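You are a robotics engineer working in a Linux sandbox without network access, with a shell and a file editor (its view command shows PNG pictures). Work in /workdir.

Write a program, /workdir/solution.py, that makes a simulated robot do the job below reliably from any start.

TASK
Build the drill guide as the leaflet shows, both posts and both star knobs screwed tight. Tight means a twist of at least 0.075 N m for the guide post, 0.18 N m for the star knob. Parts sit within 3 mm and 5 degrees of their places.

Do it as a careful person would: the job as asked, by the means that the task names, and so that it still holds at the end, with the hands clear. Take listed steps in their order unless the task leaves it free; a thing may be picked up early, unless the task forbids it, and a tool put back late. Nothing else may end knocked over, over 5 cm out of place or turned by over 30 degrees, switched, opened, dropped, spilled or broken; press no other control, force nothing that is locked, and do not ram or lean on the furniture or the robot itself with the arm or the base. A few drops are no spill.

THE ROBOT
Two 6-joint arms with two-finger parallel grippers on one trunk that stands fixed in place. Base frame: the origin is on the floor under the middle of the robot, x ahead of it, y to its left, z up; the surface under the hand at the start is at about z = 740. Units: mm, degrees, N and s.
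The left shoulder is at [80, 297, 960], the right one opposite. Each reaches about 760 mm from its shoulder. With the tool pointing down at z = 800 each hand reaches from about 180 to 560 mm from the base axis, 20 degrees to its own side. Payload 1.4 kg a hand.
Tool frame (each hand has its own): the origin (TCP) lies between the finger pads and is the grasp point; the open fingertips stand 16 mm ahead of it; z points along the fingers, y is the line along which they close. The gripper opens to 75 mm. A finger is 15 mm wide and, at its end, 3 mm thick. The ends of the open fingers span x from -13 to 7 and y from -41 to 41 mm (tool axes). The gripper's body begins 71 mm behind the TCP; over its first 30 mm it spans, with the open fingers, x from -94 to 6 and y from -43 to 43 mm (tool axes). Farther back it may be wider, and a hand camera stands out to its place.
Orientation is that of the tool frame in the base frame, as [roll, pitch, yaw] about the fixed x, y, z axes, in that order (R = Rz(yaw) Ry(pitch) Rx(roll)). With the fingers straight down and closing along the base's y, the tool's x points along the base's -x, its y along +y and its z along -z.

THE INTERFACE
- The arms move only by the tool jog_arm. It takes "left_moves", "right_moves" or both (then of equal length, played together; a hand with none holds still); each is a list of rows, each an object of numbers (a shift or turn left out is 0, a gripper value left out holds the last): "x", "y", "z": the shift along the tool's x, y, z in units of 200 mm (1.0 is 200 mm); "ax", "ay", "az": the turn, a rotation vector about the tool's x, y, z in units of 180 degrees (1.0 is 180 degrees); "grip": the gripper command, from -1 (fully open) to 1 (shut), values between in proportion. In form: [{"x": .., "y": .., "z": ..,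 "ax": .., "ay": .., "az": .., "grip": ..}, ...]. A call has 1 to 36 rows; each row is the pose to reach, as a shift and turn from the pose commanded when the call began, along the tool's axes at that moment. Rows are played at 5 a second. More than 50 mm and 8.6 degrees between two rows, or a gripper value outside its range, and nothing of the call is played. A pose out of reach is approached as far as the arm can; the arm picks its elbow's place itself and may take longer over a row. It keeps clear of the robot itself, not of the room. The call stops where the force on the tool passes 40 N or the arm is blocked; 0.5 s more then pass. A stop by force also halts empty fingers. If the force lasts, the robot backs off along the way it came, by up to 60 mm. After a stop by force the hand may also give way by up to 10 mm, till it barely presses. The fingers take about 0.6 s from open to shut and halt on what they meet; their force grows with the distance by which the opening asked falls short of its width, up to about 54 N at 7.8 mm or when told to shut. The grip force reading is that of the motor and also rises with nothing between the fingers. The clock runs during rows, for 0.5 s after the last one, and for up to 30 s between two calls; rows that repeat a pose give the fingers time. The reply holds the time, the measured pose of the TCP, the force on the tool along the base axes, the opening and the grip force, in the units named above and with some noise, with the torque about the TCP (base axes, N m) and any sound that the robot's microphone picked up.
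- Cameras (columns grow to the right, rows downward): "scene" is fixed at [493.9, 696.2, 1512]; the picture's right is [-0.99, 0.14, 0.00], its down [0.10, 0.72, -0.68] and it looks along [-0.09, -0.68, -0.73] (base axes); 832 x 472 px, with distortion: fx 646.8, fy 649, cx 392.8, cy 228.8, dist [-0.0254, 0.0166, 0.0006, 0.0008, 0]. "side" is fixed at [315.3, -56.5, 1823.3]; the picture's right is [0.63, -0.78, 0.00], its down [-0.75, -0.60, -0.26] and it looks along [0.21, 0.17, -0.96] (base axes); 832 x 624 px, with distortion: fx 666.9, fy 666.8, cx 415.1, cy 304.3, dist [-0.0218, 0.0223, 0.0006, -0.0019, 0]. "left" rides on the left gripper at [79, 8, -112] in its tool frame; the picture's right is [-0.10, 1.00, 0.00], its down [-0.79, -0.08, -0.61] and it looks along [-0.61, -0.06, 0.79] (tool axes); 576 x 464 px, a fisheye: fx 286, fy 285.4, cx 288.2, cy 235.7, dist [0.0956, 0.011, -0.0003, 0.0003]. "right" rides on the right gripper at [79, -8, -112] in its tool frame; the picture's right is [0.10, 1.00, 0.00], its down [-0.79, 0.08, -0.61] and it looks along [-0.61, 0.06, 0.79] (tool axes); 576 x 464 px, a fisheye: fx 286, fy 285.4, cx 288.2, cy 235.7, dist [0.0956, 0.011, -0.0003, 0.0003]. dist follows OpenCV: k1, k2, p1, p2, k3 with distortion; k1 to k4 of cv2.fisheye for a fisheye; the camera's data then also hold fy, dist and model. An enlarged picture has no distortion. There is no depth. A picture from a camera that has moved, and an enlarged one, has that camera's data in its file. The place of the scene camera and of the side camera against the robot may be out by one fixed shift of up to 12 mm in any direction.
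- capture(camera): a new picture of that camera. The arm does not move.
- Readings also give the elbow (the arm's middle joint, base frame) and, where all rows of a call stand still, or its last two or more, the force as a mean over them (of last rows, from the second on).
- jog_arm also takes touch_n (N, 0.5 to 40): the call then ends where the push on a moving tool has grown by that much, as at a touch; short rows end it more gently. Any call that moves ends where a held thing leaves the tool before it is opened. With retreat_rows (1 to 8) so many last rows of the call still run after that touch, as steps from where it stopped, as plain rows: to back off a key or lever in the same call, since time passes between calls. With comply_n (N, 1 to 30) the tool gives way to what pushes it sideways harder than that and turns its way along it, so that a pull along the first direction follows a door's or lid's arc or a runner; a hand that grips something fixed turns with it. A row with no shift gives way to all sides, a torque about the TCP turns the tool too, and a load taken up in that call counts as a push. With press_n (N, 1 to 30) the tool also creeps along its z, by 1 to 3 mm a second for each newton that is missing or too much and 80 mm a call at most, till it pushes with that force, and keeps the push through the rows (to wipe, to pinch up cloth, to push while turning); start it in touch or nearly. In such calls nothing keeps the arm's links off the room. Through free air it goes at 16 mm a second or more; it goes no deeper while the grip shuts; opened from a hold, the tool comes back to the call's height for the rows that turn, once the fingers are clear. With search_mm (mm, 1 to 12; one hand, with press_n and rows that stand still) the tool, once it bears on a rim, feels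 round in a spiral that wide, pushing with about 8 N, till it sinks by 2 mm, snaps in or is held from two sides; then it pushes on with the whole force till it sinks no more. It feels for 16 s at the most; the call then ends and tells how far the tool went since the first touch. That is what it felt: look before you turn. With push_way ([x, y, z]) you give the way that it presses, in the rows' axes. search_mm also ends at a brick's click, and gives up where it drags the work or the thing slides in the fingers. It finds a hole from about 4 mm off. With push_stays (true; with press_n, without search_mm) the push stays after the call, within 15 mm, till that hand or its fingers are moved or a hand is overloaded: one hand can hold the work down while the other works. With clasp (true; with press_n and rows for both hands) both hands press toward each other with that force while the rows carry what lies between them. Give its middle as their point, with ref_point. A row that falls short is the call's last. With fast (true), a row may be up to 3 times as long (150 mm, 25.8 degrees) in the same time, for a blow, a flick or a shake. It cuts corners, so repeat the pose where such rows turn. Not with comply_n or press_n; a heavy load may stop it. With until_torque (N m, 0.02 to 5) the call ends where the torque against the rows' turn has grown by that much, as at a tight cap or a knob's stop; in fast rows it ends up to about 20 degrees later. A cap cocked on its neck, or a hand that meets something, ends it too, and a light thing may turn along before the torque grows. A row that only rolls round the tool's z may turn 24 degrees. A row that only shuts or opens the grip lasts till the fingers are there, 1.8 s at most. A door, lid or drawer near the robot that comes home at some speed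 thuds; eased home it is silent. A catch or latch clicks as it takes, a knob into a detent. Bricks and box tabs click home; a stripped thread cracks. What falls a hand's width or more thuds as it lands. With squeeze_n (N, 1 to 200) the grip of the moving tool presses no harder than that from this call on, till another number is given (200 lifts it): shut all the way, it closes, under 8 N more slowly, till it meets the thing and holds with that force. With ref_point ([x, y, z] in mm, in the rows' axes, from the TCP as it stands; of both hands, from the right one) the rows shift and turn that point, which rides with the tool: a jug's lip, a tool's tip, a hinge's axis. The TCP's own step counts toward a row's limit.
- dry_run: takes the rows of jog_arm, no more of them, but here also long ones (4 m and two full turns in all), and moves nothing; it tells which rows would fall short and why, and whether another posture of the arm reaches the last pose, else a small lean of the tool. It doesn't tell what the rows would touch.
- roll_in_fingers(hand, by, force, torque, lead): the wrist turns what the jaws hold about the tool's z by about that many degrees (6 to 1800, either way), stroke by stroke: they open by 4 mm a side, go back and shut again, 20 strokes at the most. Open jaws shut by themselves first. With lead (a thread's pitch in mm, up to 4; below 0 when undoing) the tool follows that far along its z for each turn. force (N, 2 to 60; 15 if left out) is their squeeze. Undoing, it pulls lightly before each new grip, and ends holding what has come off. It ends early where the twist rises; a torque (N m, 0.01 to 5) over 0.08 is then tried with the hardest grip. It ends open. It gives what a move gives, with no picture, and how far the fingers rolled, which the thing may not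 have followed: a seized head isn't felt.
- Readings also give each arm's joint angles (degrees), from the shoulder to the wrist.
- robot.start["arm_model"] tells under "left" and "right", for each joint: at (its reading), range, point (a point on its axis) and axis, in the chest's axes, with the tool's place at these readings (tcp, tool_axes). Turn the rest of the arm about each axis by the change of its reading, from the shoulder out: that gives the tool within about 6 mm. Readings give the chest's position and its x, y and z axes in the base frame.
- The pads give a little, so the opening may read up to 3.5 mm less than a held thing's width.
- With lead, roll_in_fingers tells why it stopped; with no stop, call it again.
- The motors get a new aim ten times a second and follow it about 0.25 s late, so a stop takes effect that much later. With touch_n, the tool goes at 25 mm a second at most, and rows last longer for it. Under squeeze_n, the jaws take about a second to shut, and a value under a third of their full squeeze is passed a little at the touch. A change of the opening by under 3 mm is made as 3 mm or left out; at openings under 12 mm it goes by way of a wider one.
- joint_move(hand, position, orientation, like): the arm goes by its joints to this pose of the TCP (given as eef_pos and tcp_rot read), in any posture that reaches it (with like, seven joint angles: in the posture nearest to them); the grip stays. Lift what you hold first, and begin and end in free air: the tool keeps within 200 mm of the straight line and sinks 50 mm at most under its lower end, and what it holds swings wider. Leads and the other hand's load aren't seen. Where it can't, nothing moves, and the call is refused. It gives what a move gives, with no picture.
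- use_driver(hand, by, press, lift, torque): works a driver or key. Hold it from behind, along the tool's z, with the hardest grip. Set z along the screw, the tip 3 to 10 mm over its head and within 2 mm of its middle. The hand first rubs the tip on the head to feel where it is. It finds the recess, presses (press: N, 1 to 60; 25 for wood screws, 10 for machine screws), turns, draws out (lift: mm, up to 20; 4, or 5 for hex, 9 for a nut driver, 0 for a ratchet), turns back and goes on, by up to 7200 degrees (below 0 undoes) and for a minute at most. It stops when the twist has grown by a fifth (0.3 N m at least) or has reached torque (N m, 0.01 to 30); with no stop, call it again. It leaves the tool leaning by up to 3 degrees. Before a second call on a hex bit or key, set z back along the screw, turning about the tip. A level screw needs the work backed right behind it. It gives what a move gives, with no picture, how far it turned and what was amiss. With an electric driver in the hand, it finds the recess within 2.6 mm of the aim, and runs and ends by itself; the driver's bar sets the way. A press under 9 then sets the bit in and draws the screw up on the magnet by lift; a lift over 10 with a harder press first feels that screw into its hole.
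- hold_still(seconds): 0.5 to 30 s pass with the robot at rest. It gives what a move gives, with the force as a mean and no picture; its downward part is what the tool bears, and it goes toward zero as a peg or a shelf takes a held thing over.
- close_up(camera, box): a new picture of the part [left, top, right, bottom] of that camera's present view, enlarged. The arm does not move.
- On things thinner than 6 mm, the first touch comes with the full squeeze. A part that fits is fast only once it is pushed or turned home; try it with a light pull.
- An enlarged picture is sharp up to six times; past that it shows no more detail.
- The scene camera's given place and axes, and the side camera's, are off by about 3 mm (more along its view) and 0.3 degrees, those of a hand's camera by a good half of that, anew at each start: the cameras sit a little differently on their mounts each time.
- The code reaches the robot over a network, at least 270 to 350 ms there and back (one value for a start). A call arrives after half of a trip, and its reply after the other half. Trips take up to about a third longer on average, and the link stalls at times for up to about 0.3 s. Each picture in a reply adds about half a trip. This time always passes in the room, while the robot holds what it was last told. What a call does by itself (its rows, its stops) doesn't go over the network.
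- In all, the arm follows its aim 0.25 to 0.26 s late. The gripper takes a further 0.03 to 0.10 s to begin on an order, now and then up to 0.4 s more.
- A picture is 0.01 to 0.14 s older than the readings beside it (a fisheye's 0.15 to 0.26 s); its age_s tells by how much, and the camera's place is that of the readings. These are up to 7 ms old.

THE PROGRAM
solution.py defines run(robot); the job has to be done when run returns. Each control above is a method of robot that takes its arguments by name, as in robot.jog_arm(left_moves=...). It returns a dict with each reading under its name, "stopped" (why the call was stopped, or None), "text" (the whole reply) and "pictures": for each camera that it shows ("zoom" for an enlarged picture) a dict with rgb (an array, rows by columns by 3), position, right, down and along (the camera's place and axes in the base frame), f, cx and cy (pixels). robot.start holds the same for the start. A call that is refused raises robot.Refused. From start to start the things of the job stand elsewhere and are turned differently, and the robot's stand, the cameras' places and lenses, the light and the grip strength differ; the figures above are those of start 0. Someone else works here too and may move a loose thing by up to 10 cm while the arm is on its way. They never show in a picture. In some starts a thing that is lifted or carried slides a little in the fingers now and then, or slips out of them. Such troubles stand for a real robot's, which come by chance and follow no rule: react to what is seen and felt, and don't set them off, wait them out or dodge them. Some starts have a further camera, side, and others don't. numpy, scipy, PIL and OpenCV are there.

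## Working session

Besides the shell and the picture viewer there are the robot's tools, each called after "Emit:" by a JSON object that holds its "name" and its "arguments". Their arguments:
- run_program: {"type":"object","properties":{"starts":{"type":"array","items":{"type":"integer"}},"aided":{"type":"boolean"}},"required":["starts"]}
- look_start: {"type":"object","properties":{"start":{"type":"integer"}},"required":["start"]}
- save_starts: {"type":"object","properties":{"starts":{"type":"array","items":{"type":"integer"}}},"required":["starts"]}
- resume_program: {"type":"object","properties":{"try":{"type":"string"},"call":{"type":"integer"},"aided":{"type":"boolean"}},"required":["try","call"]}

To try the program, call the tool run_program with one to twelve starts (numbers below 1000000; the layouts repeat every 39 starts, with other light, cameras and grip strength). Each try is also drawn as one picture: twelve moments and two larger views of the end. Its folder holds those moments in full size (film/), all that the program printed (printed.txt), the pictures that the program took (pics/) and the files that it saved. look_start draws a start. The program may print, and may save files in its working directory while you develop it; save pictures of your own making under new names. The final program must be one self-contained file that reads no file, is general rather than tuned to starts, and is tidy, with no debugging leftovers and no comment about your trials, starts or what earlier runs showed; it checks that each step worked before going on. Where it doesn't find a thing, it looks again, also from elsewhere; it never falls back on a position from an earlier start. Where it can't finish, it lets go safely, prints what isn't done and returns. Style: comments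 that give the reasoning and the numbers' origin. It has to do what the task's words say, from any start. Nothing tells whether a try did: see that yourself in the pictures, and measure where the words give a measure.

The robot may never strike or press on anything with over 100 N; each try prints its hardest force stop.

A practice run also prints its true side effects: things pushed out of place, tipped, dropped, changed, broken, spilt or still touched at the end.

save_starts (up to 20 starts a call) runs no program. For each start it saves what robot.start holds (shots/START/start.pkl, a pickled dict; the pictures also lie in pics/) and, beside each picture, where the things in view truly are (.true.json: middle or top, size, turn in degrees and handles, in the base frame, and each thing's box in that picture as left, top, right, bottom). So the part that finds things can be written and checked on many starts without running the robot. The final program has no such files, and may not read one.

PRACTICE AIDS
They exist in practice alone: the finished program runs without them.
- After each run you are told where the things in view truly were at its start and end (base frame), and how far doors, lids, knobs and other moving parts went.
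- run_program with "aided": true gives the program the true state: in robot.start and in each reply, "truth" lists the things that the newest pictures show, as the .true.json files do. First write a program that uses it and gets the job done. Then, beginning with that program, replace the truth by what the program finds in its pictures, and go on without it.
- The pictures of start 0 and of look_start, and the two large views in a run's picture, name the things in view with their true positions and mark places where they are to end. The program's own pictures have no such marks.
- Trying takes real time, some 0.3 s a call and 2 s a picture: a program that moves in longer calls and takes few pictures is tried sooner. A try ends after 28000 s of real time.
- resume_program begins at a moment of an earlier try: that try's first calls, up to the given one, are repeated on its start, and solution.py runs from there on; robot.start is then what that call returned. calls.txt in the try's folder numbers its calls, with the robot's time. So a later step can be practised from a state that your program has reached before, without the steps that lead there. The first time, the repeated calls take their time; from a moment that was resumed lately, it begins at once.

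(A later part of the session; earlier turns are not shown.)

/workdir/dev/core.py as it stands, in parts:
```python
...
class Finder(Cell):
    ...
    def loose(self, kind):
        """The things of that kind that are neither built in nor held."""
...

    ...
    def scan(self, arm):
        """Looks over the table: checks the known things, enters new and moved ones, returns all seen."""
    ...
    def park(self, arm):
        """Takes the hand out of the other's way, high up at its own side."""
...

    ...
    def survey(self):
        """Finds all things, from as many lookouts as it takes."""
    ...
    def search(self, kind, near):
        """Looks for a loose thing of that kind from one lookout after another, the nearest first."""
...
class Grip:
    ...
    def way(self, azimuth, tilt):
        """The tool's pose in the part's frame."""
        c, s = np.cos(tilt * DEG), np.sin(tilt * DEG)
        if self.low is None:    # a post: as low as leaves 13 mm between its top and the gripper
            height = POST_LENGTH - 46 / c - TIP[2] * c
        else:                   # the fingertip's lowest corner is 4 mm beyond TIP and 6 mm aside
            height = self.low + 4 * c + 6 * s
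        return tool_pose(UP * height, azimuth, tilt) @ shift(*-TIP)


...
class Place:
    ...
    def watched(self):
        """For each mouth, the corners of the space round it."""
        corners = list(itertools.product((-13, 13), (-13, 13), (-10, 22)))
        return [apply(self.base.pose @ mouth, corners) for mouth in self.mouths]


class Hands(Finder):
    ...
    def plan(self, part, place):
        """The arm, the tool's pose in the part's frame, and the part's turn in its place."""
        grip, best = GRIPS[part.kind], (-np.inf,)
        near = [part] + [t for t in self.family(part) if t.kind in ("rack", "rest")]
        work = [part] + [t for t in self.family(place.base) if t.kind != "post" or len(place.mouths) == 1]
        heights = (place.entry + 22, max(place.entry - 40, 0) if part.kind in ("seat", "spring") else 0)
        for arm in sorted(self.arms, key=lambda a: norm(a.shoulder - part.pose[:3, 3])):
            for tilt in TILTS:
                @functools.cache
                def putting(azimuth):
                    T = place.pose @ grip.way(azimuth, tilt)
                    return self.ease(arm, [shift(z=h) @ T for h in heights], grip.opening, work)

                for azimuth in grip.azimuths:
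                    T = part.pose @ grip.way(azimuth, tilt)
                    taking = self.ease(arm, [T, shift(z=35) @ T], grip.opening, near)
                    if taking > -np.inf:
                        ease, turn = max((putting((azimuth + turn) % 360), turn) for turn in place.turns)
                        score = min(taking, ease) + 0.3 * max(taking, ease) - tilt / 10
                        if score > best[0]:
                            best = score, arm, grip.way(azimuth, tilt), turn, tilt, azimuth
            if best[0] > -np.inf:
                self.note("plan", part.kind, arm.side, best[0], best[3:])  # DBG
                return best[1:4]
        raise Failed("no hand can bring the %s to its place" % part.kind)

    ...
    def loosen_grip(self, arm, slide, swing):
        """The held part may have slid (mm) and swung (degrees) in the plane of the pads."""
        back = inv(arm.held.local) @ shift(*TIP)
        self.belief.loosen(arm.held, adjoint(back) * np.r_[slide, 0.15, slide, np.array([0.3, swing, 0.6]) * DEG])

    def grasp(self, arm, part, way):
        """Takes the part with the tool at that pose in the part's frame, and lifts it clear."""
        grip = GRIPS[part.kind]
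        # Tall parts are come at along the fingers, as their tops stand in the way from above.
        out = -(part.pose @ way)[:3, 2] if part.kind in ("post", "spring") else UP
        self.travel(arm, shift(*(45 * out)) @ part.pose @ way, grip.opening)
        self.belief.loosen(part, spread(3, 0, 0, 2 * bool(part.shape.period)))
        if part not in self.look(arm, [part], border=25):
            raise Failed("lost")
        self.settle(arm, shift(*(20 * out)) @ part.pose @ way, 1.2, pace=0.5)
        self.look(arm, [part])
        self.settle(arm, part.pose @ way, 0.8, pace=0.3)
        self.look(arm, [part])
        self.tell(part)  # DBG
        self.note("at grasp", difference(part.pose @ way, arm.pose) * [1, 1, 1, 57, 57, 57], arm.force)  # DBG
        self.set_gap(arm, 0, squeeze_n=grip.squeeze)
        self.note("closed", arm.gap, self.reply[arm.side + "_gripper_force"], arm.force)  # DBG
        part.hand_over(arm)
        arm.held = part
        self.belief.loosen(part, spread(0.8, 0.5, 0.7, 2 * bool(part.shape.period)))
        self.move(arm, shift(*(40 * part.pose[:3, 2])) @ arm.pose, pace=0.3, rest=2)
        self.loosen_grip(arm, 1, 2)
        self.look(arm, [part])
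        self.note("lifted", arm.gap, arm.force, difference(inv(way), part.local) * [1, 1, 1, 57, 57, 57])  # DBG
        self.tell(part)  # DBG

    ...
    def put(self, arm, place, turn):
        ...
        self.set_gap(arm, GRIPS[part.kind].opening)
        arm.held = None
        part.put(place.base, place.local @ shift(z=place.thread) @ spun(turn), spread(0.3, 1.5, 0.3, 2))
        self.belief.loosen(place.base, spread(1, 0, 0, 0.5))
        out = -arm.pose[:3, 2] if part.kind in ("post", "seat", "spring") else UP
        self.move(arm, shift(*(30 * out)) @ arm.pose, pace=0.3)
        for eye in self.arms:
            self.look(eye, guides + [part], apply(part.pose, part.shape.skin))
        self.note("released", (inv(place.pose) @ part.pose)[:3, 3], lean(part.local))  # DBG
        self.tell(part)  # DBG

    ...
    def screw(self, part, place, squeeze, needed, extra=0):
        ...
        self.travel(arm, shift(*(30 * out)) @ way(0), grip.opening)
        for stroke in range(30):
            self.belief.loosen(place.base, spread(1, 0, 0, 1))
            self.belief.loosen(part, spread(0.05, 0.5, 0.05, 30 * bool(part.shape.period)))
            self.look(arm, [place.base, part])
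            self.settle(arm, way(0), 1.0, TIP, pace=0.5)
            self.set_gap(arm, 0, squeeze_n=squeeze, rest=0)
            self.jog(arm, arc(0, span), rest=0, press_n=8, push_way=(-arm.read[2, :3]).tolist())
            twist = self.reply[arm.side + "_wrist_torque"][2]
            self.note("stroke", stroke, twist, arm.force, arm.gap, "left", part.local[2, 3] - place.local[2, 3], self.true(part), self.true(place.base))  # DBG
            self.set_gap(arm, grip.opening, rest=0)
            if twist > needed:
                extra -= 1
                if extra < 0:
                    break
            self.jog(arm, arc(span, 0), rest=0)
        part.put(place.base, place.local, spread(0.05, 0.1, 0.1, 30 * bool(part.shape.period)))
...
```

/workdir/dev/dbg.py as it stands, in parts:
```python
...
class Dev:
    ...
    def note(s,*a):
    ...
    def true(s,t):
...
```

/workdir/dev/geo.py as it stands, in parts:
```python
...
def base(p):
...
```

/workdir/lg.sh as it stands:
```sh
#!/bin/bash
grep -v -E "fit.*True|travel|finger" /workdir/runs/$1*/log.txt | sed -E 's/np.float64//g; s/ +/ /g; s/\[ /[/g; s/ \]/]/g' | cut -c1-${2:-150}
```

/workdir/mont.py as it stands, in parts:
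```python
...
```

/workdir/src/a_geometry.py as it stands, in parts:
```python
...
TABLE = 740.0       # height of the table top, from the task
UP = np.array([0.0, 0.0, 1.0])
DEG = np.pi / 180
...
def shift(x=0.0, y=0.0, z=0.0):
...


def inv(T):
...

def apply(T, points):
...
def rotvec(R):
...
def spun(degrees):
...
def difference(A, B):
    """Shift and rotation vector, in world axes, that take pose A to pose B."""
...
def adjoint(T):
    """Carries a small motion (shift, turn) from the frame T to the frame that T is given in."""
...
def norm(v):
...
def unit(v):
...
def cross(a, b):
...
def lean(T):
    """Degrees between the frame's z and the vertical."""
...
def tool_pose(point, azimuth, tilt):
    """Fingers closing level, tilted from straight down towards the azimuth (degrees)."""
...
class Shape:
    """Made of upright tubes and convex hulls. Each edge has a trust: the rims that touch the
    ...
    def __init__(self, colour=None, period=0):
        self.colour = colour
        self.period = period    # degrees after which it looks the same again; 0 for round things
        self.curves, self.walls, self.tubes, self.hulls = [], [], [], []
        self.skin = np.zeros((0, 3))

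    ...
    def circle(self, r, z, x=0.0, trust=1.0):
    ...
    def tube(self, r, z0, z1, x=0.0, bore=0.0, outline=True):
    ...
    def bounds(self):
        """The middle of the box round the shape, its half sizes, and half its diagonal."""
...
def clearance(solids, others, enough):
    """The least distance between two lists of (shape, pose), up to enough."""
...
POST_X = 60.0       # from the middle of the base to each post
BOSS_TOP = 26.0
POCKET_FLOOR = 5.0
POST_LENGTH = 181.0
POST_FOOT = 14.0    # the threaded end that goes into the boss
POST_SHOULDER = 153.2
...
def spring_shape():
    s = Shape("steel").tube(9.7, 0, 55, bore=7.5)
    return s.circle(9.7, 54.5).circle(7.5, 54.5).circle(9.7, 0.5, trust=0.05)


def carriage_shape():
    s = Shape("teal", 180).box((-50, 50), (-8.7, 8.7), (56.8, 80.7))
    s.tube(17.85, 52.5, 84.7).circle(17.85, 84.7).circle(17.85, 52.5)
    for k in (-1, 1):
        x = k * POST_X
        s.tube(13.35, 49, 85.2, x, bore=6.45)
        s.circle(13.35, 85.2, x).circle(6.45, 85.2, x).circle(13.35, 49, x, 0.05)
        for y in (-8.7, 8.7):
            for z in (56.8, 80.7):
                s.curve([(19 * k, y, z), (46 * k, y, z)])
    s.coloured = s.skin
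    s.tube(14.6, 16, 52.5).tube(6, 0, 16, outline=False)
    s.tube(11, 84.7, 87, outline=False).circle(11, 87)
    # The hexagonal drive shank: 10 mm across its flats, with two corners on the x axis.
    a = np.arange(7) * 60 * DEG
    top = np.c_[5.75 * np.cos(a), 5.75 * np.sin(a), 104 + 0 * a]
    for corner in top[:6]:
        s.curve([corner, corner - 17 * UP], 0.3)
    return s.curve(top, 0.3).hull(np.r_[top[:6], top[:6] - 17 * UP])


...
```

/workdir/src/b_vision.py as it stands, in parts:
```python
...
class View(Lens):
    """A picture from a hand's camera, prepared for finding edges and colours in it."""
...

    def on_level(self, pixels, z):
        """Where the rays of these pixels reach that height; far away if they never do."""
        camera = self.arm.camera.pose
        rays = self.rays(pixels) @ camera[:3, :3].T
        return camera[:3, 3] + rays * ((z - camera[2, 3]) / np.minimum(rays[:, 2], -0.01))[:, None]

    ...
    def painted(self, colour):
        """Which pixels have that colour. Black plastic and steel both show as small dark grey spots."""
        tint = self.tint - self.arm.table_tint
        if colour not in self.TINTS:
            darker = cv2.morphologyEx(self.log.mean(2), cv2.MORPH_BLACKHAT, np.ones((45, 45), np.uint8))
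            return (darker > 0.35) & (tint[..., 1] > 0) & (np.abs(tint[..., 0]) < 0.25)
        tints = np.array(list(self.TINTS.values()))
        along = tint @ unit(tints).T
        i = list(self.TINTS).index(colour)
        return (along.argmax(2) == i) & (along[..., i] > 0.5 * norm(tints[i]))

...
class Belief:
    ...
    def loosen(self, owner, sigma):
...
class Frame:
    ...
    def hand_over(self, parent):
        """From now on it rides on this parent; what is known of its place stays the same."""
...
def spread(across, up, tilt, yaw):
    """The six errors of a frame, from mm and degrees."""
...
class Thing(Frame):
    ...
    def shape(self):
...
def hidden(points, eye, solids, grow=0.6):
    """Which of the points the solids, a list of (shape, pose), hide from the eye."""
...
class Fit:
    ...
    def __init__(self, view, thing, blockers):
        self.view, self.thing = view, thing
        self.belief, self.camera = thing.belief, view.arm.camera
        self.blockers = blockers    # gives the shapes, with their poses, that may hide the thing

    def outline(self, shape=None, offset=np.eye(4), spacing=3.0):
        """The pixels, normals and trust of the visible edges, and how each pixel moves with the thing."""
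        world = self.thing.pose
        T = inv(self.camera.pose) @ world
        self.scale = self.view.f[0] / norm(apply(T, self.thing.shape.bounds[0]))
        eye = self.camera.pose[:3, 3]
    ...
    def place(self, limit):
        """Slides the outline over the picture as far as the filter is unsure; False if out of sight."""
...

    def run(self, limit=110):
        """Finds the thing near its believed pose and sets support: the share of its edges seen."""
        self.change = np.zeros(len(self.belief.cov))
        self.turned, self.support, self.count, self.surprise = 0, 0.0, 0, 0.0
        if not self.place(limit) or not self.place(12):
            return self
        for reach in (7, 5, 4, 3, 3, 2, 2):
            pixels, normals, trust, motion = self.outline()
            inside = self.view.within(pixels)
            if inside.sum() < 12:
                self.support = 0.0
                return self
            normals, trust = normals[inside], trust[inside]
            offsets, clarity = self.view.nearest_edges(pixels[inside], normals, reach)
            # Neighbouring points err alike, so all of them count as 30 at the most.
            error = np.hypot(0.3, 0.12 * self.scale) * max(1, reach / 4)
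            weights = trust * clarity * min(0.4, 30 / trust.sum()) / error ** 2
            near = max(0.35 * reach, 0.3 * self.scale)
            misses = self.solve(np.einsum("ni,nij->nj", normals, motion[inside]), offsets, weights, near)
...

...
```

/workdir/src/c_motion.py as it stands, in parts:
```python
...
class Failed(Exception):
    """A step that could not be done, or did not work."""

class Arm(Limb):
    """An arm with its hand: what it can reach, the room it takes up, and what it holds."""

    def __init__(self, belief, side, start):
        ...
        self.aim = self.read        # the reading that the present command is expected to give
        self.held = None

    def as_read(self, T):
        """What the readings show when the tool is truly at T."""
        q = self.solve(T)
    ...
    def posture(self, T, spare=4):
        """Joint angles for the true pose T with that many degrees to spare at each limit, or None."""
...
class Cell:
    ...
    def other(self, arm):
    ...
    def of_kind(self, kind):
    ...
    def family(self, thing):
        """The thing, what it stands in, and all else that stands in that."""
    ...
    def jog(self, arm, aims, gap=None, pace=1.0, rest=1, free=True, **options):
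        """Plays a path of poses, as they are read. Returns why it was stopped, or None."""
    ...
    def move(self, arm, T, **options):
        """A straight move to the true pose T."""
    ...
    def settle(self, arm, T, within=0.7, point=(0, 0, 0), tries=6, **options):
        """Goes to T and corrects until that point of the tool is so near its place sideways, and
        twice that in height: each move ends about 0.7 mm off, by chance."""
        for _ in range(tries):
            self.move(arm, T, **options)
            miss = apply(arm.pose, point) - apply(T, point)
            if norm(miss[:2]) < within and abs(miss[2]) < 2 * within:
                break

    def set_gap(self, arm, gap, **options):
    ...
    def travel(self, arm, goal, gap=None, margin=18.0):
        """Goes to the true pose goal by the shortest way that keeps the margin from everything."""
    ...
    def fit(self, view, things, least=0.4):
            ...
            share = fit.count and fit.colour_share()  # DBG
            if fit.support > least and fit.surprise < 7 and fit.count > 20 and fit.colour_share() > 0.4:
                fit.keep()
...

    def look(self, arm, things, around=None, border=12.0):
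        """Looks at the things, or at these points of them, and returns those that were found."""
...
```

View /workdir/pics/m.png

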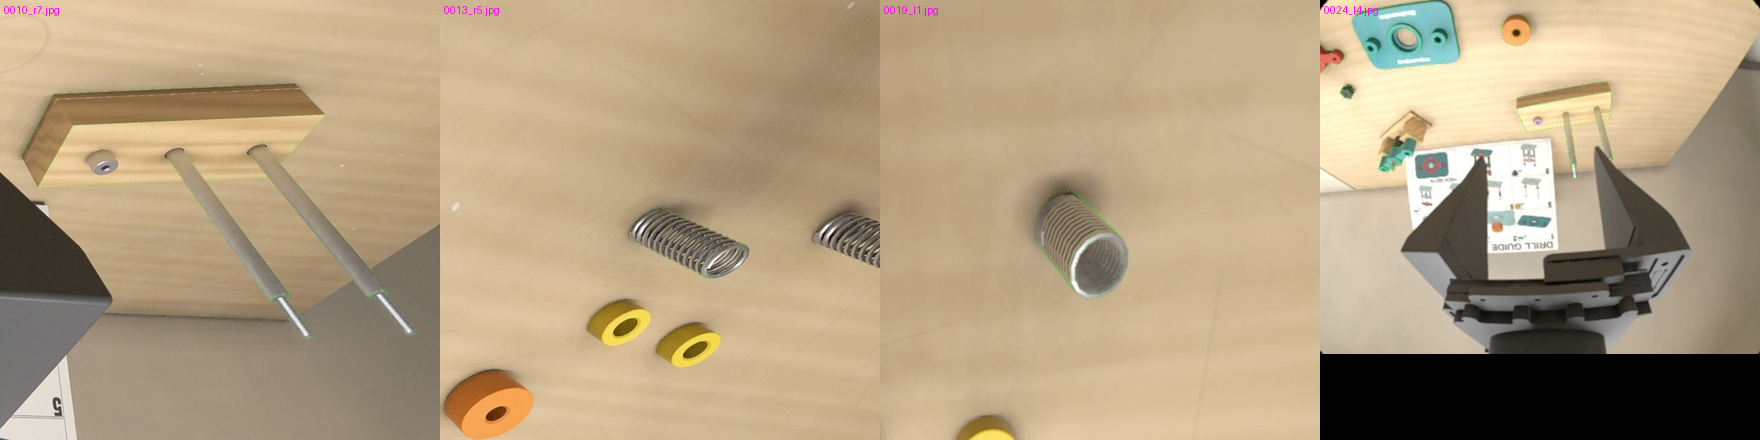

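```bash
cd /workdir; python3 - <<'E'
p='/workdir/src/b_vision.py'; s=open(p).read()
s=s.replace('''    def on_level(self''','''    def reduced(self, factor):
        """The same view with fewer pixels. Only enlarged pictures are ever fine enough to need it."""
        rgb = cv2.resize(self.rgb, None, fx=factor, fy=factor, interpolation=cv2.INTER_AREA)
        (f, fy), (cx, cy) = self.f * factor, (self.centre + 0.5) * factor - 0.5
        model = "fisheye" if self.fisheye else None
        return View({"rgb": rgb, "f": f, "fy": fy, "cx": cx, "cy": cy, "dist": self.k, "model": model}, self.arm)

    def on_level(self''').replace("The same view with fewer pixels. Only enlarged pictures are ever fine enough to need it.","The same view with fewer pixels.")
s=s.replace('''            darker = cv2.morphologyEx(self.log.mean(2), cv2.MORPH_BLACKHAT, np.ones((45, 45), np.uint8))''','''            size = int(55 * self.f[0] / (self.arm.camera.pose[2, 3] - TABLE))     # 55 mm on the table
            darker = cv2.morphologyEx(self.log.mean(2), cv2.MORPH_BLACKHAT, np.ones((size, size), np.uint8))''')
s=s.replace('''        self.blockers = blockers    # gives the shapes, with their poses, that may hide the thing
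''','''        self.blockers = blockers    # gives the shapes, with their poses, that may hide the thing
        self.limit = 110            # pixels; it is sought no farther than this from its believed place
        scale = view.f[0] / norm(apply(thing.pose, thing.shape.bounds[0]) - self.camera.pose[:3, 3])
        if scale > 1.2 * thing.shape.finest:
            self.view = view.reduced(thing.shape.finest / scale)
            self.limit *= thing.shape.finest / scale
''')
s=s.replace("def run(self, limit=110):","def run(self):").replace("if not self.place(limit) or","if not self.place(self.limit) or")
open(p,'w').write(s)
p='/workdir/src/a_geometry.py'; s=open(p).read()
s=s.replace('''        self.curves, self.walls''','''        self.finest = np.inf    # pixels per mm beyond which its texture spoils its outline
        self.curves, self.walls''')
s=s.replace('''    s = Shape("steel").tube(9.7, 0, 55, bore=7.5)
    return s.circle(9.7, 54.5).circle(7.5, 54.5).circle(9.7, 0.5, trust=0.05)''','''    s = Shape("steel").tube(9.5, 0, 55, bore=7.5)
    s.finest = 1.3      # the coils blur into a grey tube
    return s.circle(9.5, 54.5).circle(7.5, 54.5, trust=0.3).circle(9.5, 0.5, trust=0.05)''')
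open(p,'w').write(s)
p='/workdir/src/c_motion.py'; s=open(p).read()
s=s.replace("fit.count > 20 and","fit.count > 14 and")
s=s.replace('''        for _ in range(tries):
            self.move(arm, T, **options)
            miss = apply(arm.pose, point) - apply(T, point)
            if norm(miss[:2]) < within and abs(miss[2]) < 2 * within:
                break
''','''        for _ in range(tries):
            miss = apply(arm.pose, point) - apply(T, point)
            if norm(miss[:2]) < within and abs(miss[2]) < 2 * within and norm(difference(T, arm.pose)[3:]) < within * DEG:
                break
            self.move(arm, T, **options)
''')
open(p,'w').write(s)
E
cat > src/e_hands.py <<'E'


# ---------------------------------------------------------------------------------------------
# Taking parts and putting them in place
# ---------------------------------------------------------------------------------------------

TIP = np.array([0.0, 0.0, 12.0])    # the middle of the fingertips' pads, in the tool frame
TILTS = (0, 10, 20, 28, 36, 44, 52)
ALL_ROUND = range(0, 360, 10)
CREEP = 3.05    # mm that a press of 6 N or more goes through free air in one row


class Grip:
    """How a kind of part is held: its width between the pads, how high over its foot the fingers
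    end, the squeeze, the hand's best tilt, and the ways that it may point in the part's frame."""

    def __init__(self, width, low, squeeze, tilt=10, azimuths=ALL_ROUND):
        self.width, self.low, self.squeeze, self.tilt, self.azimuths = width, low, squeeze, tilt, azimuths
        self.opening = min(width + 14, 75)

    def way(self, azimuth, tilt):
        """The tool's pose in the part's frame."""
        c, s = np.cos(tilt * DEG), np.sin(tilt * DEG)
        if self.low is None:    # a post: as low as leaves 13 mm between its top and the gripper
            height = POST_LENGTH - 46 / c - TIP[2] * c
        else:                   # the fingertip's lowest corner is 4 mm beyond TIP and 6 mm aside
            height = self.low + 4 * c + 6 * s
        return tool_pose(UP * height, azimuth, tilt) @ shift(*-TIP)


# At a tilt of 10 degrees a push from below goes through the wrist's axes. At other tilts the soft
# wrist gives way, and the part is carried sideways. Seats want more tilt: with it the hand can
# take them farther down their posts.
GRIPS = {
    "insert": Grip(44, 13.5, 35), "bush": Grip(18.8, 22.5, 40), "post": Grip(12, None, 45),
    "seat": Grip(26, 2.5, 25, 42), "spring": Grip(19.4, 28, 18, 22), "knob": Grip(29, 7, 35),
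    "carriage": Grip(10, 89, 54, 15, range(0, 360, 60)),    # by two flats of its shank
    "yoke": Grip(71.7, 3, 40, 10, [a + b for a in (0, 180) for b in range(-50, 51, 10)]),
}


class Place:
    """Where a part belongs, in the frame of the base. Coming down, the part's point that is under
    above its foot first meets the work at the height level, at each x in mouths. A threaded part
    stands short of home by thread until it is screwed."""

    def __init__(self, base, kind, x, z, level, mouths=None, under=0.0, thread=0.0):
        self.base, self.kind, self.local, self.thread = base, kind, shift(x, 0, z), thread
        self.under, self.entry = under, level - z - under
        self.mouths = [shift(m, 0, level) for m in mouths or [x]]
        self.turns = (0, 180) if mouths else ALL_ROUND
        self.falls = kind in ("seat", "spring")     # it is let go on its post, and slides home
        self.part = None

    @property
    def pose(self):
        return self.base.pose @ self.local

    def watched(self):
        """For each mouth, the corners of the space round it."""
        corners = list(itertools.product((-13, 13), (-13, 13), (-10, 22)))
        return [apply(self.base.pose @ mouth, corners) for mouth in self.mouths]

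    def miss(self, part):
        """How far the part is from here: mm sideways, mm above, and degrees of lean."""
        T = inv(self.pose) @ part.pose
        return norm(T[:2, 3]), T[2, 3], lean(T)


class Hands(Finder):
    # Planning --------------------------------------------------------------------------------

    def ease(self, arm, poses, gap, close):
        """How well the arm can work at all these poses: 0 with 14 mm of room and a straight wrist."""
        postures = [arm.posture(T) for T in poses]
        if any(q is None for q in postures):
            return -np.inf
        room = min(self.room(arm, q, gap, 14, close, alone=True) for q in postures)
        if room < 2:
            return -np.inf
        q = postures[0]
        cramped = any(arm.posture(T, 8) is None for T in poses)
        return 6 * np.log(room / 14) - 1.5 * abs(q[5]) - 2 * abs(q[4] - np.pi / 2) - 3 * cramped

    def ease_of_taking(self, arm, part, way):
        close = [part] + ([part.parent] if part.parent else []) + self.of_kind("rest") * (part.kind == "carriage")
        T = part.pose @ way
        return self.ease(arm, [T, shift(z=35) @ T], GRIPS[part.kind].opening, close)

    def ease_of_putting(self, arm, part, place, way):
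        """For the tool at that pose in the frame of the place."""
        close = [part] + [t for t in self.family(place.base) if t.kind != "post" or abs(t.local[0, 3] - place.local[0, 3]) < 70]
        heights = place.entry + 22, place.entry - 45 if place.falls else 0
        return self.ease(arm, [shift(z=h) @ place.pose @ way for h in heights], GRIPS[part.kind].opening, close)

    def plan(self, part, place):
        """The arm, and the tool's pose in the part's frame, that are best for taking and putting it."""
        grip, best = GRIPS[part.kind], (-np.inf,)
        for arm in sorted(self.arms, key=lambda a: norm(a.shoulder - part.pose[:3, 3])):
            for cost, tilt in sorted((((tilt - grip.tilt) / 12) ** 2, tilt) for tilt in TILTS):
                @functools.cache
                def putting(azimuth):
                    return self.ease_of_putting(arm, part, place, grip.way(azimuth, tilt))

                for azimuth in grip.azimuths if -cost - 1 > best[0] else ():
                    score = self.ease_of_taking(arm, part, grip.way(azimuth, tilt)) - cost
                    if score > best[0]:
                        score += max(putting((azimuth + turn) % 360) for turn in place.turns)
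                        best = max(best, (score, arm, grip.way(azimuth, tilt), tilt, azimuth), key=lambda b: b[0])
            if best[0] > -12:
                break
        if best[0] == -np.inf:
            raise Failed("no hand can bring the %s to its place" % part.kind)
        self.note("plan", part.kind, best[1].side, best[0], best[3:])  # DBG
        return best[1:3]

    def watch_from_aside(self, helper, points, things, keep_off):
        """Brings the free hand's camera to see the points from another side than the working hand's,
        whose shapes at work are keep_off. False, with the hand parked, if there is no such place."""
        middle = points.mean(0)
        first = unit((middle - self.other(helper).camera.pose[:3, 3]) * [1, 1, 0])
        solids = self.other(helper).solids() + [(t.shape, t.pose) for t in self.things if t not in things]
        rated = []
        for azimuth, dip, far in itertools.product(range(-120, 121, 12), (15, 25, 38, 52), (220, 275, 330, 390)):
            way = apply(spun(azimuth), [np.cos(dip * DEG), 0, -np.sin(dip * DEG)])
            # The points are to appear 20 degrees above the picture's middle, clear of the fingers.
            T = tool_pose((0, 0, 0), azimuth, 90 - dip - 18)
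            T = shift(*(middle - far * way - apply(T, helper.mount[:3, 3]))) @ T
            q = helper.posture(T)
            if q is not None and q[2] < 148 * DEG:      # folded farther, the arm meets the trunk
                across = abs(cross(first, unit(way * [1, 1, 0]))[2])
                rated.append((min(across, 0.95) - abs(dip - 25) / 150 - far / 600 - 0.05 * abs(q[5])
                              - hidden(points, middle - far * way, solids).mean(), T, q))
        for _, T, q in sorted(rated, key=lambda r: -r[0]):
            if self.room(helper, q, 75) > 25 and clearance(helper.solids(q, 75), keep_off, 45) >= 45:
                self.travel(helper, T, 75)
                return True
        self.note("no viewpoint")  # DBG
        self.park(helper)
        return False

    # Taking ----------------------------------------------------------------------------------

    def loosen_grip(self, arm, slide, swing):
        """The held part may have slid (mm) and swung (degrees) in the plane of the pads."""
        back = inv(arm.held.local) @ shift(*TIP)
        self.belief.loosen(arm.held, adjoint(back) * np.r_[slide, 0.15, slide, np.array([0.3, swing, 0.6]) * DEG])

    def way_out(self, kind, T):
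        """Tall parts are come at and left along the fingers, as their tops are in the way above."""
        return -T[:3, 2] if kind in ("post", "spring") else UP

    def grasp(self, arm, part, way):
        """Takes the part with the tool at that pose in the part's frame, and lifts it clear."""
        grip, expected = GRIPS[part.kind], part.pose
        out = self.way_out(part.kind, part.pose @ way)
        self.travel(arm, shift(*(50 * out)) @ part.pose @ way, grip.opening)
        # It, or something beside it, may have been moved while the hand was on its way.
        self.belief.loosen(part, spread(1 if part.parent else 3, 0, 0, 2 * bool(part.shape.period)))
        self.scan(arm)
        if part not in self.look(arm, [part], border=25):
            raise Lost(part)
        if norm(part.pose[:3, 3] - expected[:3, 3]) > 25 or self.ease_of_taking(arm, part, way) == -np.inf:
            raise Failed("things have moved round the %s" % part.kind)
        for height, within, pace in ((20, 1.2, 0.5), (0, 0.8, 0.3)):
            self.settle(arm, shift(*(height * out)) @ part.pose @ way, within, pace=pace)
            if not self.look(arm, [part]) and part.missed:
                self.move(arm, shift(*((50 - height) * out)) @ arm.pose, pace=0.5)
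                raise Lost(part)
        self.settle(arm, part.pose @ way, 1.5, pace=0.3)
        self.tell(part)  # DBG
        self.note("at grasp", difference(part.pose @ way, arm.pose) * [1, 1, 1, 57, 57, 57], arm.force)  # DBG
        self.set_gap(arm, 0, squeeze_n=grip.squeeze)
        self.note("closed", arm.gap, self.reply[arm.side + "_gripper_force"], arm.force)  # DBG
        if not grip.width - 4.5 < arm.gap < grip.width + 2.5:       # the pads give by up to 3.5 mm
            self.set_gap(arm, grip.opening)
            self.move(arm, shift(*(50 * out)) @ arm.pose, pace=0.5)
            raise Failed("the fingers did not close on the %s" % part.kind)
        part.hand_over(arm)
        arm.held, arm.source = part, part.pose
        self.belief.loosen(part, spread(0.8, 0.5, 0.7, 2 * bool(part.shape.period)))
        self.move(arm, shift(*(45 * part.pose[:3, 2])) @ arm.pose, pace=0.3, rest=2)
        self.loosen_grip(arm, 1, 2)
        self.look(arm, [part])
        self.note("lifted", arm.gap, arm.force, difference(inv(way), part.local) * [1, 1, 1, 57, 57, 57])  # DBG
        self.tell(part)  # DBG

    # Putting ---------------------------------------------------------------------------------

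    def lower(self, arm, goal, force=6):
        """Creeps down to the true pose goal, or until the hand pushes with that force."""
        for _ in range(4):
            before = arm.read
            path = arm.as_read(goal)[:3, 3] - before[:3, 3]
            depth = min(-path[2], 60)
            self.jog(arm, [arm.aim], rest=max(round(depth / CREEP), 2) - 1, press_n=force,
                     push_way=(unit(path) @ before[:3, :3]).tolist())
            self.note("  lower", depth, difference(before, arm.read) * [1, 1, 1, 57, 57, 57], arm.force)  # DBG
            if depth < 60 or before[2, 3] - arm.read[2, 3] < depth - 8:
                break

    def put(self, arm, place):
        """Brings the held part over its place, lines it up by both hands' cameras, lowers it and lets go."""
        part, helper = arm.held, self.other(arm)
        ease, turn = max((self.ease_of_putting(arm, part, place, spun(turn) @ inv(part.local)), turn) for turn in place.turns)
        if ease == -np.inf:
            raise Failed("the %s lies too badly in the fingers" % part.kind)
        top = place.mouths[0][2, 3] > POST_LENGTH
        guides = [t for t in self.family(place.base) if t.kind in (("base", "post", "yoke") if top else ("base", "insert"))]

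        def goal(height):
            return shift(z=height) @ place.pose @ spun(turn) @ inv(part.local)

        def watch():
            for eye, points in itertools.product(eyes, place.watched()):
                self.look(eye, guides + [part], points, 20)

        def tell(tag):  # DBG
            T = inv(place.pose @ spun(turn)) @ part.pose  # DBG
            self.note("  " + tag, T[:3, 3], rotvec(T) / DEG, "F", arm.force, "gap", arm.gap)  # DBG

        self.travel(arm, goal(place.entry + 22))
        self.belief.loosen(place.base, spread(1, 0, 0, 0.5))
        self.loosen_grip(arm, 2, 3)
        found = self.look(arm, guides + [part])
        postures = [arm.posture(goal(h), -10) for h in (place.entry, max(place.entry - 100, 0))]
        at_work = [solid for q in postures if q is not None for solid in arm.solids(q)]
        eyes = [arm]
        if self.watch_from_aside(helper, np.vstack(place.watched()), guides + [part], at_work):
            eyes.append(helper)
            found += self.look(helper, guides + [part])
        if place.base not in found:
            raise Lost(place.base)
        lowest = place.thread
        if place.falls:
            # The hand can follow only until the top of the post nears the gripper.
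            lowest = place.entry - 30
            while (q := arm.posture(goal(lowest - 2), 2)) is not None and self.room(arm, q, None, 10, guides) > 7:
                lowest -= 2
        point = apply(part.local, place.under * UP)
        for attempt in range(6):
            self.settle(arm, goal(place.entry + 5), 1.0, point, pace=0.3)
            watch()
            tell("seen")  # DBG
            self.settle(arm, goal(place.entry + 2), 0.45, point, 8, pace=0.3)
            tell("hover")  # DBG
            self.tell(part)  # DBG
            self.lower(arm, goal(lowest - 8 * (not place.falls)))
            if place.miss(part)[1] > place.entry - 2:
                # It bears on a rim: feel round for the hole, and go on down.
                self.jog(arm, [arm.aim], rest=4, press_n=8, search_mm=2.5, push_way=(-arm.read[2, :3]).tolist())
                tell("searched")  # DBG
                if place.miss(part)[1] < place.entry - 2:
                    self.lower(arm, goal(lowest - 8 * (not place.falls)))
            tell("down")  # DBG
            self.belief.loosen(place.base, spread(0.7, 0, 0, 0.5))
            self.loosen_grip(arm, 1, 2)
            if not place.falls and place.miss(part)[1] < lowest + 3:
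                for eye in eyes:
                    self.look(eye, guides + [part], apply(part.pose, part.shape.skin))
                tell("checked")  # DBG
            aside, above, _ = place.miss(part)
            if above < lowest + (10 if place.falls else 3) and aside < 4:
                break
            self.move(arm, shift(z=max(place.entry + 5 - above, 0)) @ arm.pose, pace=0.3)
        else:
            raise Failed("the %s would not go in" % part.kind)
        self.tell(part)  # DBG
        arm.held = None
        self.set_gap(arm, GRIPS[part.kind].opening, rest=2)
        part.put(place.base, place.local @ shift(z=place.thread) @ spun(turn), spread(0.5, 1.5, 1, 2 * bool(part.shape.period)))
        self.belief.loosen(place.base, spread(1, 0, 0, 0.5))
        self.move(arm, shift(*(30 * self.way_out("post" if place.falls else part.kind, arm.pose))) @ arm.pose, pace=0.3)
        found = [t for eye in eyes for t in self.look(eye, guides + [part], apply(part.pose, part.shape.skin))]
        self.note("released", part in found, np.array(place.miss(part)))  # DBG
        self.tell(part)  # DBG
        place.part = part

    # Screwing --------------------------------------------------------------------------------

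    def sweep(self, arm, place):
        """The best strokes round the part's axis: their score, tilt, first azimuth and length."""
        part, grip, best = place.part, GRIPS[place.kind], (0, 0, 0, 0)
        for tilt in TILTS[:5]:
            poses = [shift(*place.pose[:3, 3]) @ grip.way(a, tilt) for a in ALL_ROUND]
            postures = [arm.posture(T) for T in poses]
            free = [q is not None and arm.posture(shift(z=35) @ T) is not None
                    and self.room(arm, q, grip.opening, 6, [part], alone=True) > 5 for T, q in zip(poses, postures)]
            for i in np.flatnonzero(free):
                n = 0
                while n < 16 and free[i - n - 1]:
                    n += 1
                roll = abs(postures[i - n // 2][5])
                best = max(best, (10 * n - 1.5 * abs(tilt - 10) - 10 * roll, tilt, 10 * i, 10 * n))
        return best

    def screw(self, place, pitch, tight, squeeze):
        """Turns the part clockwise, stroke by stroke, until it is home and the fingers slip on it."""
        part, grip = place.part, GRIPS[place.kind]
        (_, tilt, first, span), arm = max(((self.sweep(arm, place), arm) for arm in self.arms), key=lambda s: s[0])
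        self.note("sweep", arm.side, tilt, first, span)  # DBG
        if span < 30:
            raise Failed("no room to turn the %s" % part.kind)
        helper = self.other(arm)

        def way(turned):
            return shift(*place.pose[:2, 3], part.pose[2, 3]) @ grip.way(first - turned, tilt)

        def arc(start, end):
            return [arm.as_read(way(a)) for a in np.linspace(start, end, 2 + int(abs(end - start) / 7.9))[1:]]

        def stroke(length, squeeze, **options):
            """Grips, turns, lets go and goes back. Returns how far the fingers turned."""
            self.belief.loosen(place.base, spread(1, 0, 0, 1))
            self.belief.loosen(part, spread(0.05, 0.4, 0.1, 30 * bool(part.shape.period)))
            self.look(arm, guides + [part])
            self.settle(arm, way(0), 1.2, TIP, pace=0.5)
            self.set_gap(arm, 0, squeeze_n=squeeze, rest=0)
            if abs(arm.gap - grip.width + 1) > 3.5:
                self.set_gap(arm, grip.opening)
                raise Failed("the fingers did not close on the %s" % part.kind)
            before = arm.pose
            stopped = self.jog(arm, arc(0, length), rest=0, press_n=8, push_way=(-arm.read[2, :3]).tolist(), **options)
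            turned = -difference(before, arm.pose)[5] / DEG
            self.note("stroke", squeeze, "%.0f" % turned, bool(stopped), self.reply[arm.side + "_wrist_torque"][2], "dz %.1f" % (arm.pose[2, 3] - before[2, 3]), "gap", arm.gap, "left %.2f" % place.miss(part)[1], self.true(part), self.true(place.base))  # DBG
            self.jog(arm, [arm.aim] + arc(turned, 0), grip.opening, rest=0)
            self.note("   after", self.true(part))  # DBG
            return turned, stopped

        self.park(helper)
        self.travel(arm, shift(*(30 * self.way_out(part.kind, way(0)))) @ way(0), grip.opening)
        guides = [t for t in self.family(place.base) if t.kind in ("base", "yoke")]
        at_work = [solid for a in np.linspace(0, span, 7) for solid in arm.solids(arm.posture(way(a), -10))]
        foot = apply(place.pose, list(itertools.product((-16, 16), (-16, 16), (-5, 25))))
        watching = self.watch_from_aside(helper, foot, guides + [part], at_work)
        stops = 0
        for _ in range(int(2 * place.thread / pitch * 360 / span) + 6):
            turned, stopped = stroke(span, squeeze, until_torque=tight)
            part.local = part.local @ shift(z=-min(pitch * turned / 360, max(place.miss(part)[1], 0))) @ spun(-turned)
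            stops = stops + 1 if stopped and turned < 40 else int(bool(stopped))
            if watching:
                self.look(helper, guides + [part], foot)
            if stops >= 2:
                break
        else:
            raise Failed("the %s did not come tight" % part.kind)
        for force in self.RAMP[part.kind]:  # DBG
            stroke(40, force)  # DBG
        self.move(arm, shift(*(30 * self.way_out(part.kind, arm.pose))) @ arm.pose, pace=0.3)
E
python3 - <<'E'
p='/workdir/src/c_motion.py'; s=open(p).read()
s=s.replace('''class Arm(Limb):''','''class Lost(Failed):
    """A thing is not where it was."""

    def __init__(self, thing):
        super().__init__("the %s is no longer where it was" % thing.kind)
        self.thing = thing


class Arm(Limb):''').replace('''        self.held = None

''','''        self.held = None
        self.source = None          # the pose that the held part was taken from

''',1)
open(p,'w').write(s)
E
cat > src/f_job.py <<'E'


# ---------------------------------------------------------------------------------------------
# The job
# ---------------------------------------------------------------------------------------------

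POST_TOP = BOSS_TOP - POST_FOOT + POST_LENGTH
SHOULDER = BOSS_TOP - POST_FOOT + POST_SHOULDER
THREADS = {"post": (1.5, 0.1, 32), "knob": (1.0, 0.2, 28)}


class Job(Hands):
    def places(self, base):
        """The leaflet's steps, in their order."""
        both = (-POST_X, POST_X)
        return ([Place(base, "insert", 0, POCKET_FLOOR, 16), Place(base, "bush", 0, 9, 29)]
                + [Place(base, "post", x, BOSS_TOP - POST_FOOT, BOSS_TOP, thread=4.5) for x in both]
                + [Place(base, "seat", x, BOSS_TOP, POST_TOP) for x in both]
                + [Place(base, "spring", x, BOSS_TOP + 14, POST_TOP) for x in both]
                + [Place(base, "carriage", 0, 46, POST_TOP, both, under=49), Place(base, "yoke", 0, SHOULDER, POST_TOP, both)]
                + [Place(base, "knob", x, SHOULDER + 16, POST_TOP, thread=6) for x in both])

    def fetch(self, place):
        """Returns the arm that holds a part for the place, picking one up if need be."""
        for arm in self.arms:
            if arm.held:
                return arm
        parts = self.loose(place.kind) or [self.search(place.kind, place.pose[:3, 3])]
        plans = []
        for part in parts:
            with contextlib.suppress(Failed):
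                plans.append((*self.plan(part, place), part))
                break
        if not plans:
            raise Failed("no hand can bring a %s to its place" % place.kind)
        arm, way, part = plans[0]
        self.park(self.other(arm))
        self.grasp(arm, part, way)
        return arm

    def build_in(self, place):
        lost = None
        for attempt in range(6):
            try:
                if lost:
                    self.search(lost.kind, lost.pose[:3, 3])
                    lost = None
                if place.part is None:
                    self.put(self.fetch(place), place)
                if place.thread:
                    self.screw(place, *THREADS[place.kind])
                return
            except Failed as trouble:
                print("%s: %s" % (place.kind, trouble))
                self.note("FAILED", place.kind, trouble)  # DBG
                lost = getattr(trouble, "thing", None)
        raise Failed("the %s could not be fitted" % place.kind)
E
./build.sh; cat > dev/x8.py <<'E'
from dbg import *
class J(Dev,Job):
    RAMP={'post':(12,22,32,45,54,54),'knob':(12,18,25,32,40,54)}
def run(robot):
    s=J(robot); s.truth=robot.start['truth']; t0=time.time()
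    s.survey()
    for p in s.places(s.of_kind('base')[0]):
        if p.kind in('post','yoke','knob'):
            s.note('=====',p.kind,'real %.0f'%(time.time()-t0)); s.build_in(p)
    for a in s.arms: s.park(a)
    s.note('real %.0f'%(time.time()-t0))
E
sed -i 's/^from x[0-9]* import run/from x8 import run/' solution.py
```

```text
(no output)
```

Emit:
{"name": "run_program", "arguments": {"starts": [0], "aided": true}}

```text
start 0: the program crashed; ended at 225 s after 141 calls; force stops 0; side effects: none; picture: runs/023_start0/film.png
truly, at the start (base frame, mm): drill guide base middle [474.0, 3.0, 753.0], turned -98.0 degrees; centre insert middle [495.0, 184.0, 752.0], turned -59.0 degrees; drill bush middle [682.0, 202.0, 770.0], turned -81.0 degrees; spring seat middle [429.0, 233.0, 747.0], turned -120.0 degrees; return spring middle [371.0, 208.0, 767.0], turned -65.0 degrees; spring seat middle [440.0, 293.0, 747.0], turned -62.0 degrees; return spring middle [362.0, 322.0, 767.0], turned -71.0 degrees; chuck carriage middle [700.0, -139.0, 806.0], turned -65.0 degrees; top yoke middle [442.0, -204.0, 748.0], turned -111.0 degrees; guide post middle [664.0, 325.0, 836.0], turned 9.0 degrees; star knob middle [541.0, -185.0, 750.0], turned 31.0 degrees; guide post middle [673.0, 261.0, 836.0], turned 9.0 degrees; star knob middle [506.0, -314.0, 750.0], turned 0.0 degrees; post rack middle [673.0, 261.0, 757.0], turned -81.0 degrees
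truly, at the end (base frame, mm): drill guide base middle [460.0, 10.0, 753.0], turned -97.0 degrees; centre insert middle [495.0, 184.0, 752.0], turned -59.0 degrees; drill bush middle [682.0, 202.0, 770.0], turned -81.0 degrees; spring seat middle [429.0, 233.0, 747.0], turned -120.0 degrees; return spring middle [371.0, 208.0, 767.0], turned -65.0 degrees; spring seat middle [440.0, 293.0, 747.0], turned -62.0 degrees; return spring middle [362.0, 322.0, 767.0], turned -71.0 degrees; chuck carriage middle [700.0, -139.0, 806.0], turned -65.0 degrees; top yoke middle [442.0, -204.0, 748.0], turned -111.0 degrees; guide post middle [663.0, 325.0, 836.0], turned 9.0 degrees; star knob middle [541.0, -185.0, 750.0], turned 31.0 degrees; guide post middle [546.0, -128.0, 750.0], turned 63.0 degrees; star knob middle [506.0, -314.0, 750.0], turned 0.0 degrees; carriage rest middle [700.0, -139.0, 776.0], turned -65.0 degrees; post rack middle [673.0, 261.0, 757.0], turned -81.0 degrees; drill guide leaflet middle [884.0, 17.0, 873.0], turned -90.0 degrees
post: the fingers did not close on the post
post: the fingers did not close on the post
post: the fingers did not close on the post
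post: the fingers did not close on the post
post: the fingers did not close on the post
post: the fingers did not close on the post
Traceback (most recent call last):
  File "/workdir/dev/x8.py", line 9, in run
    s.note('=====',p.kind,'real %.0f'%(time.time()-t0)); s.build_in(p)
                                                         ~~~~~~~~~~^^^
  File "/workdir/dev/core.py", line 1816, in build_in
    raise Failed("the %s could not be fitted" % place.kind)
core.Failed: the post could not be fitted
```

```bash
cd /workdir; ./lg.sh 023 | grep -v -E "fit|believed|try|after|guess" | cut -c1-150 | tail -100
```

```text
 25 22 ===== post real 31
 25 22 plan post left -8.23 (44, 80)
 39 40 at grasp [0.08 0.88 -1.63 0.15 0.11 0.05] [-4. 0.6 0.5]
 40 42 closed 11.2 45.5 [-0.68 -0.23 0.96]
 42 44 lifted 11.2 [-0.31 -0.17 -3.03] [0.61 -0.33 -2.66 0.13 0.73 0.13]
 50 57 seen [-1.07 0.21 17.01] [-0.08 0.49 -0.06] F [-2.6 1.8 -1.5] gap 11.2
 58 68 hover [-0.13 1.41 16.58] [0.15 -0.13 -0.01] F [-0.5 0.6 -1.7] gap 11.2
 59 70 lower 20.58 [1.6 -1.7 -4.3 -0.46 -0.53 -0.07] [-1.41 0.96 4.97]
 60 73 STOP jog_arm stopped in row 5 (left hand): it sank and bears again, or is held from two sides; the commanded pose is now th
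 60 73 TEXT the left tool went since the first touch: [-2.1, -5.3, -8.0]
 60 73 searched [8.32 9.86 5.15] [3.06 -1.39 -1.15] F [-1.66 0.45 6.] gap 11.2
 61 74 lower 8.92 [-0.7 1.1 -1.4 -0.19 -0.48 -0.85] [-2.25 -1.15 6.28]
 61 74 down [7.69 9.56 3.79] [3.53 -1.35 -2.01] F [-2.25 -1.15 6.28] gap 11.2
 63 74 checked [5.91 3.4 4.32] [0.04 -0.36 -2.22] F [-2.25 -1.15 6.28] gap 11.2
 71 84 seen [0.97 0.62 17.79] [0.27 -0.36 0.31] F [-2.1 0.5 -1.9] gap 11.2
 79 95 hover [-0.32 1.05 15.48] [0.1 -0.14 0.24] F [-2.2 2.4 -1.5] gap 11.2
 80 97 lower 19.47 [0.4 -2.1 -14. -0.34 -0.37 -0.07] [-0.41 0.28 1.02]
 80 97 down [1.68 3.24 1.73] [0.59 -0.27 0.16] F [-0.41 0.28 1.02] gap 11.2
 82 97 checked [2.14 3.69 2.4] [0.93 -0.55 0.28] F [-0.41 0.28 1.02] gap 11.2
 86 101 seen [0.07 -1.52 17.48] [-0.28 -0.02 0.14] F [0.6 -0.2 -3.1] gap 11.2
 89 106 hover [-0.22 -0.18 15.62] [0.01 0.01 -0.19] F [-1.7 1.5 -0.6] gap 11.2
 90 108 lower 19.82 [1.8 -1.7 -14.4 -0.34 -0.37 -0.07] [-0.28 0.16 1.13]
 90 108 down [0.84 3.17 1.56] [0.52 -0.13 -0.26] F [-0.28 0.16 1.13] gap 11.2
 92 108 checked [1.06 3.35 2.2] [0.57 -0.22 -0.23] F [-0.28 0.16 1.13] gap 11.2
 96 113 released False [0.13 4.51 0.]
 96 113 sweep right 10 110 160
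103 134 sweep right 10 110 160
110 151 sweep right 10 110 160
117 168 sweep right 10 110 160
124 186 sweep right 10 110 160
132 205 sweep right 10 110 160
```

```bash
cd /workdir; grep -E "^ *(5[0-9]|6[0-3]|8[5-9]|9[0-6]) " runs/023*/log.txt | grep -E "fit|believed" | cut -c1-130 | sed -E 's/ +/ /g'| head -50; python3 mont.py 4 420 runs/023*/ov/0049* runs/023*/ov/0050* runs/023*/ov/0062* runs/023*/ov/0063* runs/023*/ov/0091* runs/023*/ov/0092* runs/023*/ov/0095* runs/023*/ov/0096*
```

```text
 50 57 fit right base sup 0.80 n 1155 sur 3.3 col 0.97 True
 50 57 fit right post sup 0.61 n 184 sur 2.7 col 1.00 True
 58 68 post believed [457.2 -52.14 859.07] foot 768.6 lean 0.3 true [467. -58. 858.] [768. 949.] 0 -28.0
 62 74 fit left base sup 0.27 n 345 sur 4.8 col 0.85 False
 62 74 fit left post sup 0.73 n 199 sur 1.8 col 1.00 True
 63 74 fit right base sup 0.17 n 625 sur 1.6 col 0.92 False
 63 74 fit right post sup 0.77 n 263 sur 1.5 col 1.00 True
 85 101 fit left base sup 0.08 n 470 sur 2.3 col 0.90 False
 85 101 fit left post sup 0.86 n 241 sur 1.7 col 1.00 True
 86 101 fit right base sup 0.18 n 1150 sur 2.4 col 0.82 False
 86 101 fit right post sup 0.76 n 182 sur 1.2 col 1.00 True
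 89 106 post believed [455.56 -51.33 858.12] foot 767.6 lean 0.1 true [466. -56. 858.] [767. 948.] 0 -28.0
 91 108 fit left base sup 0.09 n 356 sur 4.3 col 0.87 False
 91 108 fit left post sup 0.76 n 187 sur 0.7 col 1.00 True
 92 108 fit right base sup 0.20 n 654 sur 3.5 col 0.90 False
 92 108 fit right post sup 0.79 n 241 sur 1.0 col 1.00 True
 92 108 post believed [457.47 -53.47 844.7 ] foot 754.2 lean 0.7 true [468. -58. 844.] [754. 935.] 1 -28.0
 95 113 fit left base sup 0.40 n 295 sur 5.9 col 0.98 True
 95 113 fit left post sup 0.07 n 330 sur 1.2 col 1.00 False
 96 113 fit right base sup 0.16 n 637 sur 0.7 col 0.87 False
 96 113 fit right post sup 0.16 n 338 sur 0.9 col 1.00 False
 96 113 post believed [452. -51.65 847.01] foot 756.5 lean 0.1 true [ 546. -128. 750.] [736. 764.] 94 63.0
```

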